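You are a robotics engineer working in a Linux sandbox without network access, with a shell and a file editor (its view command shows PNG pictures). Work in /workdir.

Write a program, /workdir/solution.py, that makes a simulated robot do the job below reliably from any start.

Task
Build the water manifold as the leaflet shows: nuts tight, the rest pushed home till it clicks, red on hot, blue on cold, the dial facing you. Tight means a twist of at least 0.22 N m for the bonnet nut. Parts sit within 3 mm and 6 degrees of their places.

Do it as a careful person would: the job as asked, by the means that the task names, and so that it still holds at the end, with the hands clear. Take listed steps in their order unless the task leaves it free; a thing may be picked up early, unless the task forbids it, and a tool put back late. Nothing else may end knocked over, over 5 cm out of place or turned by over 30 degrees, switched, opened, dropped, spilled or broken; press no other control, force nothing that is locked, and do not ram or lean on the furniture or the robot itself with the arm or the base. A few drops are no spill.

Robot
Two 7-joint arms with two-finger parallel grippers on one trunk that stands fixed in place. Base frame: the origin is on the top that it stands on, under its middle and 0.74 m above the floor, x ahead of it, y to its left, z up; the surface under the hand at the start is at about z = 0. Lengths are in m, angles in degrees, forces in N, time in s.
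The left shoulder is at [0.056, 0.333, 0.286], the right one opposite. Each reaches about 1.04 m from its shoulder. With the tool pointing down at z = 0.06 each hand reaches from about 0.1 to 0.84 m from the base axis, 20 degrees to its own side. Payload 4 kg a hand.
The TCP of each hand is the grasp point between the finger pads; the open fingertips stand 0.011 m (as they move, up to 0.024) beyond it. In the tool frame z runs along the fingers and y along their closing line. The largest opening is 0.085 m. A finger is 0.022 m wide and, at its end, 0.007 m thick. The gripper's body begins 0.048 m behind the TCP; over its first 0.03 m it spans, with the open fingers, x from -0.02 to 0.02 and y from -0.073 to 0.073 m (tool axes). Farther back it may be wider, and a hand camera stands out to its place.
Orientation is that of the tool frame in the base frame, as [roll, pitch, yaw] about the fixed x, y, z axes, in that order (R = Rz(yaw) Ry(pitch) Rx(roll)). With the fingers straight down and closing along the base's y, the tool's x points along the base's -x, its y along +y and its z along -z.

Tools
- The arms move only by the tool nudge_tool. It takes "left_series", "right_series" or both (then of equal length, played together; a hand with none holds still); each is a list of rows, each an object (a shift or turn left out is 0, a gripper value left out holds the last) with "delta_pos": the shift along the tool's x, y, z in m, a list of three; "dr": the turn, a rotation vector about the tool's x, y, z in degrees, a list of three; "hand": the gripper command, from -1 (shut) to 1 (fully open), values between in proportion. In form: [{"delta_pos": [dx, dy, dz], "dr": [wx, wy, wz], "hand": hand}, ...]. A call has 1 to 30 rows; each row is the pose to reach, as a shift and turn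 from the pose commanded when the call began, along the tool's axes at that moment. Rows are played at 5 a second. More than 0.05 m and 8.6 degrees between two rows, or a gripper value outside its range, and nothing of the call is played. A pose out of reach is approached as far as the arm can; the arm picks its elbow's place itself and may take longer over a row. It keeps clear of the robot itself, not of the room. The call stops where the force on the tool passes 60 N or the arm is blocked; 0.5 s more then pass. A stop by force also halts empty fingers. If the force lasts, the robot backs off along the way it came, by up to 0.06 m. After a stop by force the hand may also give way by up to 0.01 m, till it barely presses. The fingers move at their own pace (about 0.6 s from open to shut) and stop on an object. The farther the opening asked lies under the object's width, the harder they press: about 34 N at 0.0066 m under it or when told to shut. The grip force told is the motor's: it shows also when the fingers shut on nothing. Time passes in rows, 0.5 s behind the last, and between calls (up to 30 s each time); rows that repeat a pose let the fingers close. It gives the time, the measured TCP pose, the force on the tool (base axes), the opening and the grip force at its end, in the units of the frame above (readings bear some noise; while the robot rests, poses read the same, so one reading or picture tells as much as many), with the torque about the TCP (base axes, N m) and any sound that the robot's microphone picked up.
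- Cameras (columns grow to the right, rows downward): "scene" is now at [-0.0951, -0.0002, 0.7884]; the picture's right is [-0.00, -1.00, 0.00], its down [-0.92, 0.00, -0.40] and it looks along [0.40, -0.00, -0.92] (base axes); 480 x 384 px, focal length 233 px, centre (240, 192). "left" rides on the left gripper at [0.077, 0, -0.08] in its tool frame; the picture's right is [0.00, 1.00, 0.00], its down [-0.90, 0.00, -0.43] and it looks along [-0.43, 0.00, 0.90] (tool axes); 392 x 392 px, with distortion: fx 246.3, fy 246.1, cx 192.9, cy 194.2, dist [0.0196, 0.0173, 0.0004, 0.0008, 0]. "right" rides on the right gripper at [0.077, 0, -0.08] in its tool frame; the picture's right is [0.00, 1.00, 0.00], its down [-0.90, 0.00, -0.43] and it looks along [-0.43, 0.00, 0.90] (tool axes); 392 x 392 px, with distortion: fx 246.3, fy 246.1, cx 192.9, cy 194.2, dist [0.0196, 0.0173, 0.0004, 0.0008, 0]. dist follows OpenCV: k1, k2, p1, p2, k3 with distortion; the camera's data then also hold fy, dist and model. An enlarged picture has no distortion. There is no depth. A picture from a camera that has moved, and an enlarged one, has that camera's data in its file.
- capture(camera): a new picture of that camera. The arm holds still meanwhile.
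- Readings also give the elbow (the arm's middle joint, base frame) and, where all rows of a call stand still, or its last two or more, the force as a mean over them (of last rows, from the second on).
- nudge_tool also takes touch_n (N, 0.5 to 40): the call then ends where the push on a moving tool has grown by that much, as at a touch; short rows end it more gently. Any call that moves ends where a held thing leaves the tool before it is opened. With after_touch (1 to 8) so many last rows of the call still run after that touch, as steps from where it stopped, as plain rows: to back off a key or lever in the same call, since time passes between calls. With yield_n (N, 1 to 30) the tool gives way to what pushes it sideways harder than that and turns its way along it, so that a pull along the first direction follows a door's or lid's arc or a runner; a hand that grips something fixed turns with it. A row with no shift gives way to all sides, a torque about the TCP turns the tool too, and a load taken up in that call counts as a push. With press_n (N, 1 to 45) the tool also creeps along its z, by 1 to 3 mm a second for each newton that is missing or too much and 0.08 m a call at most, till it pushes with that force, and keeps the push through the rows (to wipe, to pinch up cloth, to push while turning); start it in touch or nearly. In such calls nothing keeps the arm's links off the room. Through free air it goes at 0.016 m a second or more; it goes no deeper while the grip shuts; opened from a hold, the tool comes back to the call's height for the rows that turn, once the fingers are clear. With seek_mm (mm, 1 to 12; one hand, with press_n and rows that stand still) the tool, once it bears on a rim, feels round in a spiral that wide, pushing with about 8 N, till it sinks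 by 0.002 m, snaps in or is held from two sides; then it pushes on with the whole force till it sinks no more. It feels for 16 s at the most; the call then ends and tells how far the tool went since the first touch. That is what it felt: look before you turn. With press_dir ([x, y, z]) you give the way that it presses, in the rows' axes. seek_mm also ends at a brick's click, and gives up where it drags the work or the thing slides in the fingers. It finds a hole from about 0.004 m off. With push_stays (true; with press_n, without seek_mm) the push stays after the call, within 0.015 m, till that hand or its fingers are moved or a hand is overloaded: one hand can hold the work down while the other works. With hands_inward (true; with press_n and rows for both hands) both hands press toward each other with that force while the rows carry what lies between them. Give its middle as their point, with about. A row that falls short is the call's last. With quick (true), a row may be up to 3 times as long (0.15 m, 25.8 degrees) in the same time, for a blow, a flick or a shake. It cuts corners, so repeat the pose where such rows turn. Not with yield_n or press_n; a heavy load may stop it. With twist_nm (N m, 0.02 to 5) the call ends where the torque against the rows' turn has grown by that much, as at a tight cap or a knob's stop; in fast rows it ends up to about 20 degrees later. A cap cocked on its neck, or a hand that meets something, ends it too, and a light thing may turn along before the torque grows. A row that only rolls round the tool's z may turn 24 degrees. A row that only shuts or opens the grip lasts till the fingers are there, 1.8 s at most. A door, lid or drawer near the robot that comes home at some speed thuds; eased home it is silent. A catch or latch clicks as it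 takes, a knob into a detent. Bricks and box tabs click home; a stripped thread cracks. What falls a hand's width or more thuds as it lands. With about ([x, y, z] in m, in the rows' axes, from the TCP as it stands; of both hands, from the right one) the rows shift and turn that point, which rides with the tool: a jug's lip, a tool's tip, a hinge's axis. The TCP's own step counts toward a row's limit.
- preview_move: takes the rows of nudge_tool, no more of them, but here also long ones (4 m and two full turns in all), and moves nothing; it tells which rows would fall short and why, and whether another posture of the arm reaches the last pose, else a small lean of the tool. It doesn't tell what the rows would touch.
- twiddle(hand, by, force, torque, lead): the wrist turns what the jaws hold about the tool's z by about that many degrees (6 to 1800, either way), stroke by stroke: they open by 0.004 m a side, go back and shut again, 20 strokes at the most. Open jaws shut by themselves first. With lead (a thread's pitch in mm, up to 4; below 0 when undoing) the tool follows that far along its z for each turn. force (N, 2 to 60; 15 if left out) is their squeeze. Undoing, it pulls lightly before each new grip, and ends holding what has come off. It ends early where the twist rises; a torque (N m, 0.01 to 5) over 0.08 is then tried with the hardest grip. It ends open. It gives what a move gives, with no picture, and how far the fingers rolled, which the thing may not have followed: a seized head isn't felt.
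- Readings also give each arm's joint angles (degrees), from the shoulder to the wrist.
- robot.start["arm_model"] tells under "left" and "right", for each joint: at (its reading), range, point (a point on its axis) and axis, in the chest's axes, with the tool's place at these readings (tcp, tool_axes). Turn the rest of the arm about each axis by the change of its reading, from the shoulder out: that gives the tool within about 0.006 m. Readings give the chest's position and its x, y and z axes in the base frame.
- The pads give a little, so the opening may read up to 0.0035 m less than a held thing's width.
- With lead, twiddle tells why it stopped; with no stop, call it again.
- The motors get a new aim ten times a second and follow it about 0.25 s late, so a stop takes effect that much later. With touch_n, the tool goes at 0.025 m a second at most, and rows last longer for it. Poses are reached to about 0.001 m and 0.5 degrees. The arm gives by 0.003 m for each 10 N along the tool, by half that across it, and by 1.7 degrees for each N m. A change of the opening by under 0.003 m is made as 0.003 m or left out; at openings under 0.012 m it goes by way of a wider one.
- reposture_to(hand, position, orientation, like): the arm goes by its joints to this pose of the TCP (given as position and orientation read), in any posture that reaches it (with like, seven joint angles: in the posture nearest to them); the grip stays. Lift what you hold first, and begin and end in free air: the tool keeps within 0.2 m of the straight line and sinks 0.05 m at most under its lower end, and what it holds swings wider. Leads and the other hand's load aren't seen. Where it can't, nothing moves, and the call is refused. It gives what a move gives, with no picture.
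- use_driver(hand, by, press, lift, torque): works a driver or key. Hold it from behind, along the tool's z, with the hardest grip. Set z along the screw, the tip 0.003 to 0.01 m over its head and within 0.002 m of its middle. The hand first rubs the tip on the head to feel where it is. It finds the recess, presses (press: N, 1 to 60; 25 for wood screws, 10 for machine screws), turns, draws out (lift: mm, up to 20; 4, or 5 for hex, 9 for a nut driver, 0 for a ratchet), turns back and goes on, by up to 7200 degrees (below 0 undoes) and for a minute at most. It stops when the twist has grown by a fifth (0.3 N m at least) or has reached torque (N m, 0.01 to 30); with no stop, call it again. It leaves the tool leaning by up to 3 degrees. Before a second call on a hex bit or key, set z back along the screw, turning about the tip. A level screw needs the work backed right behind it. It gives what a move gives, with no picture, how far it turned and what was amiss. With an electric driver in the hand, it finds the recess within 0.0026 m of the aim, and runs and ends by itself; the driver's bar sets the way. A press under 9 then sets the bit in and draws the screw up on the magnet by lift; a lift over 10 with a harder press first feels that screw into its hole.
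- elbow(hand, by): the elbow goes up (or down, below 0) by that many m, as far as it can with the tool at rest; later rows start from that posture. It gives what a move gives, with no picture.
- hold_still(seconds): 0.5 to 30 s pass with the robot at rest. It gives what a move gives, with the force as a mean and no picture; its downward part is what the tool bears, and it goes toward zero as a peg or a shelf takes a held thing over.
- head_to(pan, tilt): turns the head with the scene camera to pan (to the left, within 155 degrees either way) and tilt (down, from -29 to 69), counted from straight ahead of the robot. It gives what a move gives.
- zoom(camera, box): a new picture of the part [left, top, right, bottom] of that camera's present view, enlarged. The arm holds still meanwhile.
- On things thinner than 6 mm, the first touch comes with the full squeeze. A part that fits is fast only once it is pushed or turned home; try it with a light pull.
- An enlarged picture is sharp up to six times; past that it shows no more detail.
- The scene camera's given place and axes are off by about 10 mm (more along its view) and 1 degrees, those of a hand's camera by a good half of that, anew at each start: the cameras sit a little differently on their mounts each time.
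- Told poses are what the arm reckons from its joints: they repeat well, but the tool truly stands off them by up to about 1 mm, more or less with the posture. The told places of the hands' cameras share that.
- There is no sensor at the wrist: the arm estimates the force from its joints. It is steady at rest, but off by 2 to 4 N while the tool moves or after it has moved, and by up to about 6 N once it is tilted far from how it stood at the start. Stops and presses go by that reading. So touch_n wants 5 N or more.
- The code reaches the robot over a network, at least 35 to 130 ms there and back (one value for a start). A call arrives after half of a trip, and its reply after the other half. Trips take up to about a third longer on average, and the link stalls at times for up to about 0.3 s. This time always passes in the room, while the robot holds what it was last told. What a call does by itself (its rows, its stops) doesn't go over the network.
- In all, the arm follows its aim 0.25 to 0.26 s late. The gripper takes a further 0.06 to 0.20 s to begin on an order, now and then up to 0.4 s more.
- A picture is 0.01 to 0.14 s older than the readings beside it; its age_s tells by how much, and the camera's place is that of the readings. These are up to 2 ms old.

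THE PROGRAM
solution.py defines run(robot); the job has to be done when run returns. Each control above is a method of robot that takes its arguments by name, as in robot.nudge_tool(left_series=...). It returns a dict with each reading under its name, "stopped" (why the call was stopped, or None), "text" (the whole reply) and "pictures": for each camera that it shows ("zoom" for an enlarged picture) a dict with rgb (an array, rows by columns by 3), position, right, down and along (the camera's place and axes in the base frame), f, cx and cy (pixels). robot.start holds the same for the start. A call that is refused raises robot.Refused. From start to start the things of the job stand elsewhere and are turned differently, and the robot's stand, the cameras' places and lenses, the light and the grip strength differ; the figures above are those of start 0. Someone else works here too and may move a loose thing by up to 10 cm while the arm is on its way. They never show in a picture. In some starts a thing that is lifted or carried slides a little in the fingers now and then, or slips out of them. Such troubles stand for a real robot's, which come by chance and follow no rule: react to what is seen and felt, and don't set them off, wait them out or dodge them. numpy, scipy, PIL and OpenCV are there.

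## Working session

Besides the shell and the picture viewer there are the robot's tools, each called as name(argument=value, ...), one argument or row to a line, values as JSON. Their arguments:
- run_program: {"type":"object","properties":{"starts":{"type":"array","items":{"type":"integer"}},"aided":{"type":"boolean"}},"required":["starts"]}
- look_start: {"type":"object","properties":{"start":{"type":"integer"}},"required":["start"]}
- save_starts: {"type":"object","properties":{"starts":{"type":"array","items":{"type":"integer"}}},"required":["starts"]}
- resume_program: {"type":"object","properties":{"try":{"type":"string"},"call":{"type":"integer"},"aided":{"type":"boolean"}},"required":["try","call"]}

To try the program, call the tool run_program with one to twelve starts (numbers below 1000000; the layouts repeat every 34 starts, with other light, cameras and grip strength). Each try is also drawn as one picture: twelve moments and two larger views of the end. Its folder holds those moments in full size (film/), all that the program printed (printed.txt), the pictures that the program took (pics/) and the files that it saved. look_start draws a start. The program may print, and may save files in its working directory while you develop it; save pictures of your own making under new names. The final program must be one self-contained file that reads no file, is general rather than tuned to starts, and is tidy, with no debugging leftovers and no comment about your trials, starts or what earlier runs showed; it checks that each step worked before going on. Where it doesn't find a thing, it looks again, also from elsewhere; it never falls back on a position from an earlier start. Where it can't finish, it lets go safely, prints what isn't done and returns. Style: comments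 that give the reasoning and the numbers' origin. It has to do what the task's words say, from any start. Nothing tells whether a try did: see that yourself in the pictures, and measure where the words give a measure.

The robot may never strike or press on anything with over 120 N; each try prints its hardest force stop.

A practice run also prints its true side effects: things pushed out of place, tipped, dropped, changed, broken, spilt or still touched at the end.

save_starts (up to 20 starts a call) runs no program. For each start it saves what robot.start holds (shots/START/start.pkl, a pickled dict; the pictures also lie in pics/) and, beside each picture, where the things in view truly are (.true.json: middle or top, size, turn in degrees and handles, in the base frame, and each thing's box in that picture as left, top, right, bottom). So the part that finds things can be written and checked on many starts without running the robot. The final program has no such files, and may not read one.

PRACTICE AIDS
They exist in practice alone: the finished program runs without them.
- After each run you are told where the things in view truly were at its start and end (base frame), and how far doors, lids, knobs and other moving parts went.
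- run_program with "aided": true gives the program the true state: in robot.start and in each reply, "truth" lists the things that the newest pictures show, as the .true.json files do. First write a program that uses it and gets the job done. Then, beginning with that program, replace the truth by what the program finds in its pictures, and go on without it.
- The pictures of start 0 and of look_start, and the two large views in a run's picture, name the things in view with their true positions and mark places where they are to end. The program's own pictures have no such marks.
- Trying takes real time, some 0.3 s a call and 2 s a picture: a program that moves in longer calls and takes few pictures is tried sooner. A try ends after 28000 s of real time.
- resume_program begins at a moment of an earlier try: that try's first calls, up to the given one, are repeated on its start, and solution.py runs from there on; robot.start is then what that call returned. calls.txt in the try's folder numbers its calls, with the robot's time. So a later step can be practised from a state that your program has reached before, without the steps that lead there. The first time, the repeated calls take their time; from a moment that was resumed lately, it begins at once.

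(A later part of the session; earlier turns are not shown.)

View /tmp/a.png

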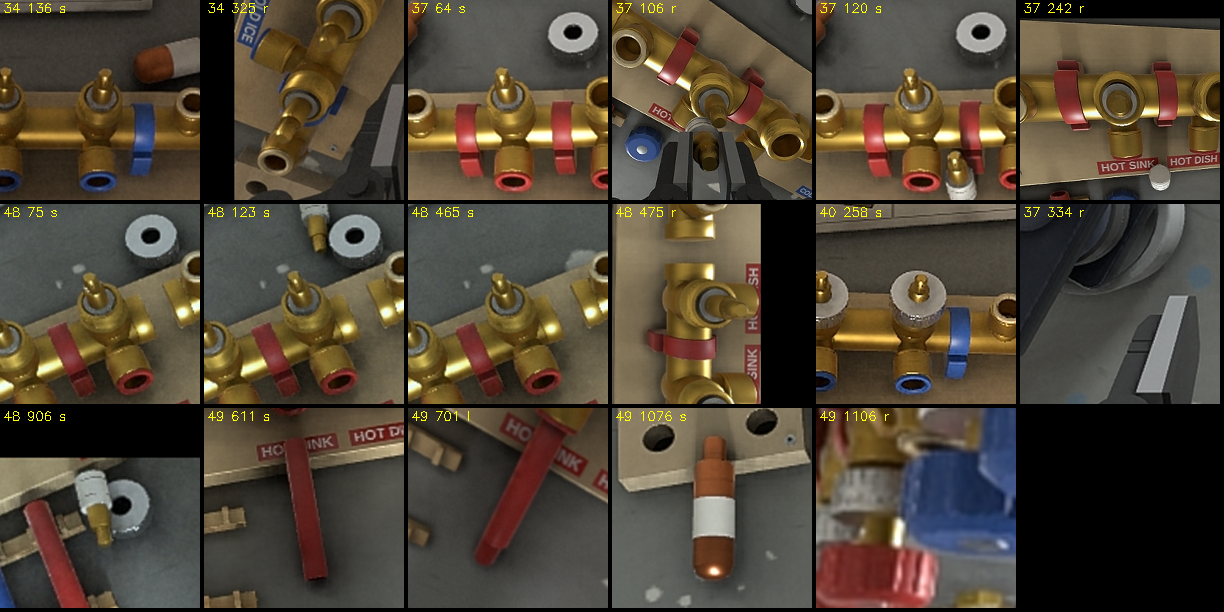

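```bash
cd /workdir && ls && wc -l src/*.py && cat src/1_geometry.py src/2_kit.py
```

```text
data
dev
pics
runs
shots
solution.py
src
start0
   162 src/1_geometry.py
   300 src/2_kit.py
   270 src/3_vision.py
   275 src/3b_finder.py
   264 src/4_robot.py
   250 src/5_room.py
   252 src/6_sight.py
   309 src/7_planner.py
   371 src/8_fitter.py
  2453 total
"""Builds the water manifold as its leaflet shows.

The leaflet's order is: cartridges, bonnet nuts, valve wheels, pipe stubs, hammer arresters, gauge.
The program finds the manifold and calibrates its cameras on it. Then it takes each part through
one cycle: look, plan, grasp, measure the part in the fingers, put it in, make it fast, check it.

Unless said otherwise, places are in the bench frame: its origin is on the bench top under the
middle of the manifold, x points to the back of the board, y to the hot end, z up. Poses are 4 x 4
matrices, lengths are in m and angles in degrees. The tables of dimensions are in mm.
"""
import collections
import functools
import itertools
import math
import re

import cv2
import numpy as np
from scipy import ndimage
from scipy.optimize import least_squares
from scipy.sparse.csgraph import dijkstra
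from scipy.spatial.transform import Rotation

MM = 0.001
X, Y, Z = np.eye(3)


class Setback(Exception):
    """A step did not work out; the caller looks again and tries anew."""


class Refusal(Setback):
    """The robot would not do what it was asked, and nothing has moved."""


# ------------------------------------------------------------------------------------------------
# Geometry
# ------------------------------------------------------------------------------------------------

def norm(v):
    return np.linalg.norm(v, axis=-1)


def unit(v):
    return v / np.maximum(norm(v), 1e-12)[..., None]


def frame(rotation=np.eye(3), position=(0, 0, 0)):
    pose = np.eye(4)
    pose[:3, :3], pose[:3, 3] = rotation, position
    return pose


def shift(offset):
    return frame(position=offset)


def turn(axis, degrees):
    return frame(Rotation.from_rotvec(np.asarray(axis) * degrees, degrees=True).as_matrix())


def small_move(six):
    """The pose made of a shift (first three numbers) and a rotation vector in degrees."""
    return frame(cv2.Rodrigues(np.radians(np.asarray(six[3:], float)))[0], six[:3])


def about(point, move):
    """The same move, with its rotation taken about a point."""
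    return shift(point) @ move @ shift(-np.asarray(point))


def inverse(pose):
    return frame(pose[:3, :3].T, -pose[:3, :3].T @ pose[:3, 3])


def apply(pose, points):
    """Points carried by one pose, or by each of a stack of poses."""
    if pose.ndim == 2:
        return points @ pose[:3, :3].T + pose[:3, 3]
    return points @ pose[:, :3, :3].transpose(0, 2, 1) + pose[:, None, :3, 3]


def rotation_between(a, b):
    """The rotation vector (degrees, in the axes of pose a) that leads from pose a to pose b."""
    return Rotation.from_matrix(a[:3, :3].T @ b[:3, :3]).as_rotvec(degrees=True)


def angle_between(u, v):
    return math.degrees(math.acos(np.clip(unit(u) @ unit(v), -1, 1)))


def align(u, v):
    """The least rotation that takes direction u to direction v."""
    axis = np.cross(u, v)
    if norm(axis) < 1e-9:
        axis = np.cross(u, (0.36, 0.48, 0.8))
    return turn(unit(axis), angle_between(u, v))


def between(a, b, share):
    """The pose that share of the way from a to b."""
    turned = a @ small_move([0, 0, 0, *(rotation_between(a, b) * share)])
    return frame(turned[:3, :3], a[:3, 3] + (b[:3, 3] - a[:3, 3]) * share)


def box(x, y, z, pose=np.eye(4)):
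    """A solid box from its three ranges in mm."""
    low, high = np.sort(np.array([x, y, z], float).T * MM, axis=0)
    return pose @ shift((low + high) / 2), (high - low) / 2, False


def rod(a, b, radius):
    """A solid cylinder from its two ends and radius in mm."""
    a, b = np.array(a, float) * MM, np.array(b, float) * MM
    half = np.array([radius * MM, radius * MM, norm(b - a) / 2])
    return shift((a + b) / 2) @ align(Z, b - a), half, True


def moved(pose, solids):
    return [(pose @ place, half, is_round) for place, half, is_round in solids]


def distance(solids, points, within=0.06):
    """Signed distance from each point to the nearest solid, cut off at `within`."""
    flat = np.float32(points).reshape(-1, 3)
    order = np.argsort(flat[:, 2])  # most solids are low, so most points can be passed over
    flat = np.ascontiguousarray(flat[order].T)
    nearest = np.full(len(order), within, np.float32)
    for pose, half, is_round in solids:
        centre, extent = np.float32(pose[:3, 3]), np.float32(abs(pose[:3, :3]) @ half + within)
        x, y, _ = flat[:, :np.searchsorted(flat[2], centre[2] + extent[2])]
        near = np.flatnonzero((abs(x - centre[0]) < extent[0]) & (abs(y - centre[1]) < extent[1]))
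        if len(near):
            x, y, z = abs(np.float32(pose[:3, :3].T) @ (flat[:, near] - centre[:, None]))
            a, b, c = np.float32(half)
            over = (np.hypot(x, y) - a, z - c) if is_round else (x - a, y - b, z - c)
            outside = np.sqrt(sum(np.maximum(o, 0) ** 2 for o in over))
            nearest[near] = np.minimum(nearest[near], outside + np.minimum(np.maximum.reduce(over), 0))
    result = np.empty_like(nearest)
    result[order] = nearest
    return result.reshape(points.shape[:-1])


def hidden(solids, eye, points, skin=0.7 * MM):
    """Which points have a solid between them and the eye. Each solid is shrunk by `skin`, so that
    it doesn't hide its own surface."""
    blocked = np.zeros(len(points), bool)
    for pose, half, is_round in solids:
        half = half - skin
        start = (eye - pose[:3, 3]) @ pose[:3, :3]
        way = (points - eye) @ pose[:3, :3] + 1e-12
        first, second = (-half - start) / way, (half - start) / way
        enter, leave = np.minimum(first, second), np.maximum(first, second)
        if is_round:
            a, b = (way[:, :2] ** 2).sum(1), way[:, :2] @ start[:2]
            square = b * b - a * (start[:2] @ start[:2] - half[0] ** 2)
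            root = np.sqrt(np.maximum(square, 0))
            enter[:, 0], leave[:, 0] = (-b - root) / a, (-b + root) / a
        blocked |= np.maximum(enter.max(1), 0) < np.minimum(leave.min(1), 1)
    return blocked


# ------------------------------------------------------------------------------------------------
# The kit. All its dimensions were measured in calibrated, enlarged pictures.
# ------------------------------------------------------------------------------------------------

RED, BLUE, COPPER, BRASS, PALE, DARK, WOOD, BARE, ANY = range(9)  # materials; BARE is the bench top

VALVES = ((134.7, RED), (67.9, RED), (-67.9, BLUE), (-134.7, BLUE))  # y, and hot or cold
ARRESTER_SOCKETS, GAUGE_SOCKET = (199.6, -199.6), -2.95              # y
CLIPS = ((162, RED), (101, RED), (-33, BLUE), (-162, BLUE))          # y
BOARD_X, BOARD_Y, BOARD_TOP = (-75.2, 49.8), (-244.5, 244.5), 18
BLOCK_X, BLOCK_Y, BLOCK_TOP = (-38, 87.8), (292.3, 417.5), 19        # one each side
CRADLE_X, CRADLE_Y, CRADLE_TOP = (-173, -101), (180, 268), 8         # one each side
LABEL_X, LABEL_Y = (-70.2, -57.6), 28.7                              # y: each way from its valve
PIPE_Z, NECK_TOP, SOCKET_TOP, PORT_FACE = 45.6, 85, 79.6, -46.3
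BENCH_X, BENCH_Y = (-460, 350), (-600, 600)
CARTRIDGE_HEIGHT = 0.052  # m; no other part is laid out as tall
DIAL_THICKNESS = 0.022    # m


def manifold_solids():
    solids = [rod((0, -232, PIPE_Z), (0, 232, PIPE_Z), 16.5)]
    for y, _ in CLIPS:
        solids += [box((-25, 25), (y - 8, y + 8), (0, 44)), rod((0, y - 8, PIPE_Z), (0, y + 8, PIPE_Z), 19)]
    for y, _ in VALVES:
        solids += [rod((0, y, PIPE_Z), (0, y, 73), 16.5), rod((0, y, 70), (0, y, NECK_TOP), 15),
                   rod((0, y, PIPE_Z), (PORT_FACE, y, PIPE_Z), 13.2)]
    return solids + [rod((0, y, PIPE_Z), (0, y, SOCKET_TOP), 12.8) for y in (*ARRESTER_SOCKETS, GAUGE_SOCKET)]


def woodwork_solids():
    solids = [box(BOARD_X, BOARD_Y, (-5, BOARD_TOP))]
    for side in (1, -1):
        solids.append(box(BLOCK_X, np.multiply(BLOCK_Y, side), (-5, BLOCK_TOP)))
        for x in (CRADLE_X[0] + 6, CRADLE_X[1] - 6):  # two rails with a peg each side of a stub
            solids.append(box((x - 6, x + 6), np.multiply(CRADLE_Y, side), (-5, CRADLE_TOP)))
            solids += [box((x - 6, x + 6), (y * side - 1.5, y * side + 1.5), (0, 15))
                       for y in (190.5, 213.5, 234.5, 257.5)]
    return solids


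def on_bench(points, margin=0.0):
    low, high = np.array([BENCH_X, BENCH_Y]).T * MM
    return ((points[..., :2] > low + margin) & (points[..., :2] < high - margin)).all(-1)


def support(point):
    """The height of what a part at this place rests on."""
    x, y = point[0] / MM, abs(point[1]) / MM
    for (x0, x1), (y0, y1), top in ((BOARD_X, BOARD_Y, BOARD_TOP), (BLOCK_X, BLOCK_Y, BLOCK_TOP),
                                    (CRADLE_X, CRADLE_Y, CRADLE_TOP)):
        if x0 < x < x1 and y0 < y < y1:
            return top * MM
    return 0.0


MANIFOLD = manifold_solids()
FIXTURES = MANIFOLD + woodwork_solids()
LABELS = [box(LABEL_X, (y - LABEL_Y, y + LABEL_Y), (BOARD_TOP - 1, BOARD_TOP + 1)) for y, _ in VALVES]
# The leaflet is an A3 card that leans back on a stand; its origin is the middle of its foot.
LEAFLET_LEAN, LEAFLET_HALF = turn(Y, 30), 211
LEAFLET = [box((-3, 40), (-214, 214), (-20, 310), LEAFLET_LEAN), box((60, 210), (-214, 214), (0, 100)),
           box((110, 210), (-214, 214), (0, 190))]
# The bench is in a corner: one wall is behind it and one at its cold end. They are drawn about
# 10 mm too near, since they are only to be kept clear of.
WALLS = [box((360, 900), (-900, 1500), (-500, 2000)), box((-1500, 900), (-1200, -615), (-500, 2000))]
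BENCH = [box((-1500, 900), (-900, 900), (-300, 0))]


def circle(pose, radius, z, count):
    """Points and tangents of a circle about a pose's z axis (mm)."""
    a = (np.arange(count) + 0.5) * 2 * np.pi / count
    outward = np.stack([np.cos(a), np.sin(a), 0 * a], 1)
    return apply(pose, (outward * radius + Z * z) * MM), np.cross(Z, outward) @ pose[:3, :3].T


def line(a, b, count):
    """Points and tangents of a line (mm)."""
    a, b = np.array(a, float) * MM, np.array(b, float) * MM
    return a + ((np.arange(count) + 0.5) / count)[:, None] * (b - a), np.tile(unit(b - a), (count, 1))


def rectangle(x, y, z, spacing):
    corners = np.array([(x[0], y[0], z), (x[1], y[0], z), (x[1], y[1], z), (x[0], y[1], z)], float)
    return [line(a, b, max(2, int(norm(b - a) / spacing)))
            for a, b in zip(corners, np.roll(corners, 1, 0))]


def gather(curves):
    """Joins ((points, tangents), material) entries into three arrays."""
    return (np.vstack([c[0] for c, _ in curves]), np.vstack([c[1] for c, _ in curves]),
            np.concatenate([np.full(len(c[0]), material) for c, material in curves]))


class BenchModel:
    """The sharp edges and the colours of the fixtures, on which the cameras are calibrated."""
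    solids = FIXTURES
    centre = np.zeros(3)

    def __init__(self):
        curves = [(side, WOOD) for side in rectangle(BOARD_X, BOARD_Y, BOARD_TOP - 1, 12)]  # bevelled
        for y, colour in VALVES:
            label = rectangle(LABEL_X, (y - LABEL_Y, y + LABEL_Y), BOARD_TOP + 0.2, 5)
            curves += [(side, colour) for side in label]
            curves.append((circle(shift(Y * y * MM), 10.4, 82.9, 20), BRASS))
        for y in (*ARRESTER_SOCKETS, GAUGE_SOCKET):
            curves.append((circle(shift(Y * y * MM), 7.6, 78.05, 28), ANY))
        patches = [((x, y + dy, 60), BRASS) for y, _ in VALVES for x in (-34, -22, -10) for dy in (-7, 7)]
        patches += [((x, y, 62), colour) for y, colour in CLIPS for x in (-12, -6, 0, 6, 12)]
        patches += [((-88, y, 0), BARE) for y in range(-165, 166, 22)]
        for side in (1, -1):
            curves += [(edge, WOOD) for edge in rectangle(BLOCK_X, np.multiply(BLOCK_Y, side), BLOCK_TOP - 1, 12)]
            patches += [((x, y * side, BOARD_TOP), WOOD) for x in (-68, -54, -40) for y in (18, 180, 208, 236)]
            patches += [((x, y * side, BLOCK_TOP), WOOD) for x in (-30, 25, 80) for y in (300, 355, 410)]
            patches += [((x, y * side, 0), BARE) for x in (-30, 5, 40) for y in (262, 280, 440)]
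            patches += [((x, y * side, 0), BARE) for x in (-52, 110) for y in (310, 355, 400)]
        points, tangents, materials = gather(curves)
        self.outline = points, tangents, materials
        self.patches = np.array([p for p, _ in patches]) * MM, np.array([m for _, m in patches])
        # Bores and bevels are not part of the solids, so sight of their rims is tested higher up.
        self.lookouts = points + Z * MM * np.where(points[:, 2:] > 70 * MM, 2.5, 1)

    def edges(self, eye):
        seen = ~hidden(self.solids, eye, self.lookouts)
        return tuple(a[seen] for a in self.outline)


class Kind:
    """One kind of loose part, made of cylinders. Its z runs from the end that goes in first.

    A body is (pose of its axis, cylinders, rings, faces): cylinders are (from z, to z, radius,
    material), rings are circular edges (z, radius, material), and faces are flat coloured rings
    (z, radius, material, which way it faces).
    """

    def __init__(self, name, count, bodies, rests):
        self.name, self.family, self.count, self.bodies = name, name.split()[-1], count, bodies
        self.round = len(bodies) == 1
        self.usual = list(rests)[:1 if self.round else 2]  # the first rests are the common ones
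        self.solids = [solid for pose, cylinders, _, _ in bodies for z0, z1, radius, _ in cylinders
                       for solid in moved(pose, [rod(Z * z0, Z * z1, radius)])]
        self.rings = gather([(circle(pose, radius, z, int(14 + 1.6 * radius)), material)
                             for pose, _, rings, _ in bodies for z, radius, material in rings])
        skin, hull = [], []
        for pose, cylinders, _, faces in bodies:
            for z0, z1, radius, material in cylinders:
                for z in np.linspace(z0 + 2, z1 - 2, 2 + int((z1 - z0) / 9)):
                    points, tangents = circle(pose, radius, z, int(5 + 0.6 * radius))
                    skin.append(((points, np.cross(tangents, pose[:3, 2])), material))
                hull += [circle(pose, radius, z, int(4 + 0.8 * radius))[0]
                         for z in np.linspace(z0, z1, 2 + int((z1 - z0) / 12))]
            for z, radius, material, way in faces:
                points = circle(pose, radius, z, int(2 + radius))[0]
                skin.append(((points, np.tile(pose[:3, 2] * way, (len(points), 1))), material))
        self.skin = gather(skin)  # points, outward normals, materials
        self.hull = np.vstack(hull)
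        self.centre = (self.hull.min(0) + self.hull.max(0)) / 2
        self.radius = norm(self.hull - self.centre).max()
        # The ways it can rest on a level surface, with its centre over the origin.
        self.rests = {}
        for rest, (rotation, height) in rests.items():
            self.rests[rest] = shift(Z * height * MM) @ rotation @ shift(-self.centre)

    def edges(self, eye):
        """The edges that an eye at this place (in the part's frame) sees: rings and outlines."""
        curves = []
        for pose, cylinders, _, _ in self.bodies:
            x, y, _ = apply(inverse(pose), eye) / MM
            for z0, z1, radius, material in cylinders:
                if math.hypot(x, y) < 1.5 * radius:
                    continue
                for side in (1, -1):
                    a = math.atan2(y, x) + side * math.acos(radius / math.hypot(x, y))
                    u, v = radius * math.cos(a), radius * math.sin(a)
                    points, tangents = line((u, v, z0 + 1), (u, v, z1 - 1), max(2, int((z1 - z0) / 2.5)))
                    curves.append(((apply(pose, points), tangents @ pose[:3, :3].T), material))
        joined = [np.concatenate(pair) for pair in zip(self.rings, gather(curves))] if curves else self.rings
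        seen = ~hidden(self.solids, eye, joined[0], skin=0.4 * MM)
        return tuple(a[seen] for a in joined)


def make_kinds():
    same, over, lying = np.eye(4), turn(X, 180), turn(Y, 90)
    dial = shift(Z * 62 * MM) @ turn(Y, 90)  # the gauge's dial faces along the part's x

    def wheel(name, colour):
        return Kind(name, 2,
                    [(same, [(0, 15, 19.9, colour), (15, 19, 16, colour)],
                      [(0, 19.6, colour), (15, 19.9, colour), (19, 6.2, colour)],
                      [(19, 2.5, BARE, 1), (19, 9.5, colour, 1), (19, 14, colour, 1), (0, 11, colour, -1), (0, 16, colour, -1)])],
                    {"upright": (same, 9.5), "inverted": (over, 9.5), "lying": (lying, 19.7)})

    def stub(name, colour):
        return Kind(name, 2,
                    [(same, [(0, 100, 8, colour)], [(0, 7.8, colour), (100, 7.8, colour)], [])],
                    {"lying": (lying, 8)})

    return [
        Kind("valve cartridge", 4,
             [(same, [(0, 24, 10.1, PALE), (24, 40, 6.4, BRASS), (40, 52, 4.5, BRASS)],
               [(0.7, 10.1, PALE), (24, 10, PALE), (24, 6.4, BRASS), (40, 6.2, BRASS), (51.8, 4.1, BRASS)],
               [(52, 1.5, BRASS, 1)])],
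             {"upright": (same, 26), "lying": (lying, 10)}),
        Kind("bonnet nut", 4,
             [(same, [(0, 15, 19, ANY)], [(0, 18.7, ANY), (14.4, 19.1, ANY), (15, 7.3, ANY), (0, 15.3, ANY)],
               [(15, 3, DARK, 1), (15, 11, PALE, 1), (15, 15, PALE, 1), (0, 17, PALE, -1)])],
             {"upright": (same, 7.5), "inverted": (over, 7.5), "lying": (lying, 18.7)}),
        wheel("red valve wheel", RED), wheel("blue valve wheel", BLUE),
        stub("red pipe stub", RED), stub("blue pipe stub", BLUE),
        Kind("hammer arrester", 2,
             [(same, [(0, 17, 7.3, COPPER), (17, 42.8, 12.7, COPPER), (42.8, 69.6, 13, PALE),
                      (69.6, 87, 12.7, COPPER), (87, 92.5, 10.8, COPPER), (92.5, 96, 7, COPPER)],
               [(0.2, 7, COPPER), (17.6, 12.4, COPPER), (42.8, 13, COPPER), (69.6, 13, COPPER),
                (95.8, 6.8, COPPER)], [])],
             {"lying": (lying, 13), "upright": (same, 48)}),
        Kind("pressure gauge", 1,
             [(same, [(0, 17, 7.4, COPPER), (17, 29, 9.6, BRASS), (29, 38, 6.2, BRASS)],
               [(0.2, 7, COPPER), (17, 9.6, BRASS), (29, 9.6, BRASS)], []),
              (dial, [(-11, 11, 24.8, DARK)], [(-10.65, 24.7, ANY), (10.65, 24.7, ANY), (11, 23, ANY)],
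               [(11, 8, PALE, 1), (11, 16, PALE, 1), (-11, 8, DARK, -1), (-11, 19, DARK, -1)])],
             {"face down": (lying, 11), "face up": (turn(Y, -90), 11), "upright": (same, 43.4)}),
    ]


KINDS = {kind.name: kind for kind in make_kinds()}
BENCH_MODEL = BenchModel()
LEANING = "leaning"


class Part:
    """A part as last seen, and the view it was seen in. Its rest is one of its kind's, or LEANING."""

    def __init__(self, kind, pose, rest=LEANING, score=1.0, view=None):
        self.kind, self.pose, self.rest, self.score, self.view = kind, pose, rest, score, view

    @property
    def centre(self):
        return apply(self.pose, self.kind.centre)

    @property
    def solids(self):
        return moved(self.pose, self.kind.solids)

    @property
    def level(self):
        """The height of what it rests on."""
        if self.rest == LEANING:
            return apply(self.pose, self.kind.hull)[:, 2].min()
        return self.pose[2, 3] - self.kind.rests[self.rest][2, 3]

    @property
    def pixel(self):
        """The size of a pixel where it was seen: the smaller, the surer its place."""
        return self.view.pixel_size(self.centre) if self.view else np.inf

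    def turned_over(self):
        rest = {"upright": "inverted", "inverted": "upright"}.get(self.rest, self.rest)
        return Part(self.kind, self.pose @ about(self.kind.centre, turn(X, 180)), rest)

    def overlaps(self, solids):
        """Whether the part would have to lie well inside one of these solids."""
        points = np.vstack([self.kind.hull, *(pose[:3, 3] for pose, _, _ in self.kind.solids)])
        return distance(solids, apply(self.pose, points)).min() < -4 * MM


def resting_part(kind, pose):
    """A part that lies at this pose, in whichever rest is nearest to it."""
    up = slice(2 if kind.round else 0, 3)
    return Part(kind, pose, min(kind.rests, key=lambda rest: norm(kind.rests[rest][2, up] - pose[2, up])))


class Slot:
    """Where a part belongs. Outward from there, at `entry` mm it can first meet its seat, and at
    `loose` mm it stops until it is screwed or pushed home."""

    def __init__(self, name, position, entry, loose, rotation=np.eye(4)):
        self.kind, self.entry, self.loose = KINDS[name], entry * MM, loose * MM
        self.pose = shift(np.array(position) * MM) @ rotation
        self.out = self.pose[:3, 2]
        # A round part may go in at any turn about its axis, and a stub with either end.
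        self.poses = np.array([self.pose @ turn(Z, a) for a in range(0, 360 if self.kind.round else 1, 15)])
        if self.kind.family == "stub":
            self.poses = np.vstack([self.poses, self.poses @ about(self.kind.centre, turn(X, 180))])
        self.part, self.done = None, False
        self.tries, self.turned = 0, 0  # the tries to make it fast, and how far a nut has been screwed on

    def __str__(self):
        return f"the {self.kind.name} at y = {self.pose[1, 3] / MM:.0f} mm"


def leaflet_steps():
    """The slots of each step of the leaflet, from the hot end to the cold."""
    shade = {RED: "red", BLUE: "blue"}
    return [[Slot("valve cartridge", (0, y, 62), 23, 0) for y, _ in VALVES],
            [Slot("bonnet nut", (0, y, 74.8), 39.2, 4.6) for y, _ in VALVES],
            [Slot(f"{shade[colour]} valve wheel", (0, y, 102), 12, 1) for y, colour in VALVES],
            [Slot(f"{shade[colour]} pipe stub", (-25.5, y, PIPE_Z), 20.8, 1.5, turn(Y, -90)) for y, colour in VALVES],
            [Slot("hammer arrester", (0, y, 63.6), 16, 1.5) for y in ARRESTER_SOCKETS],
            [Slot("pressure gauge", (0, GAUGE_SOCKET, 63.6), 16, 1.5, turn(Z, 180))]]
```

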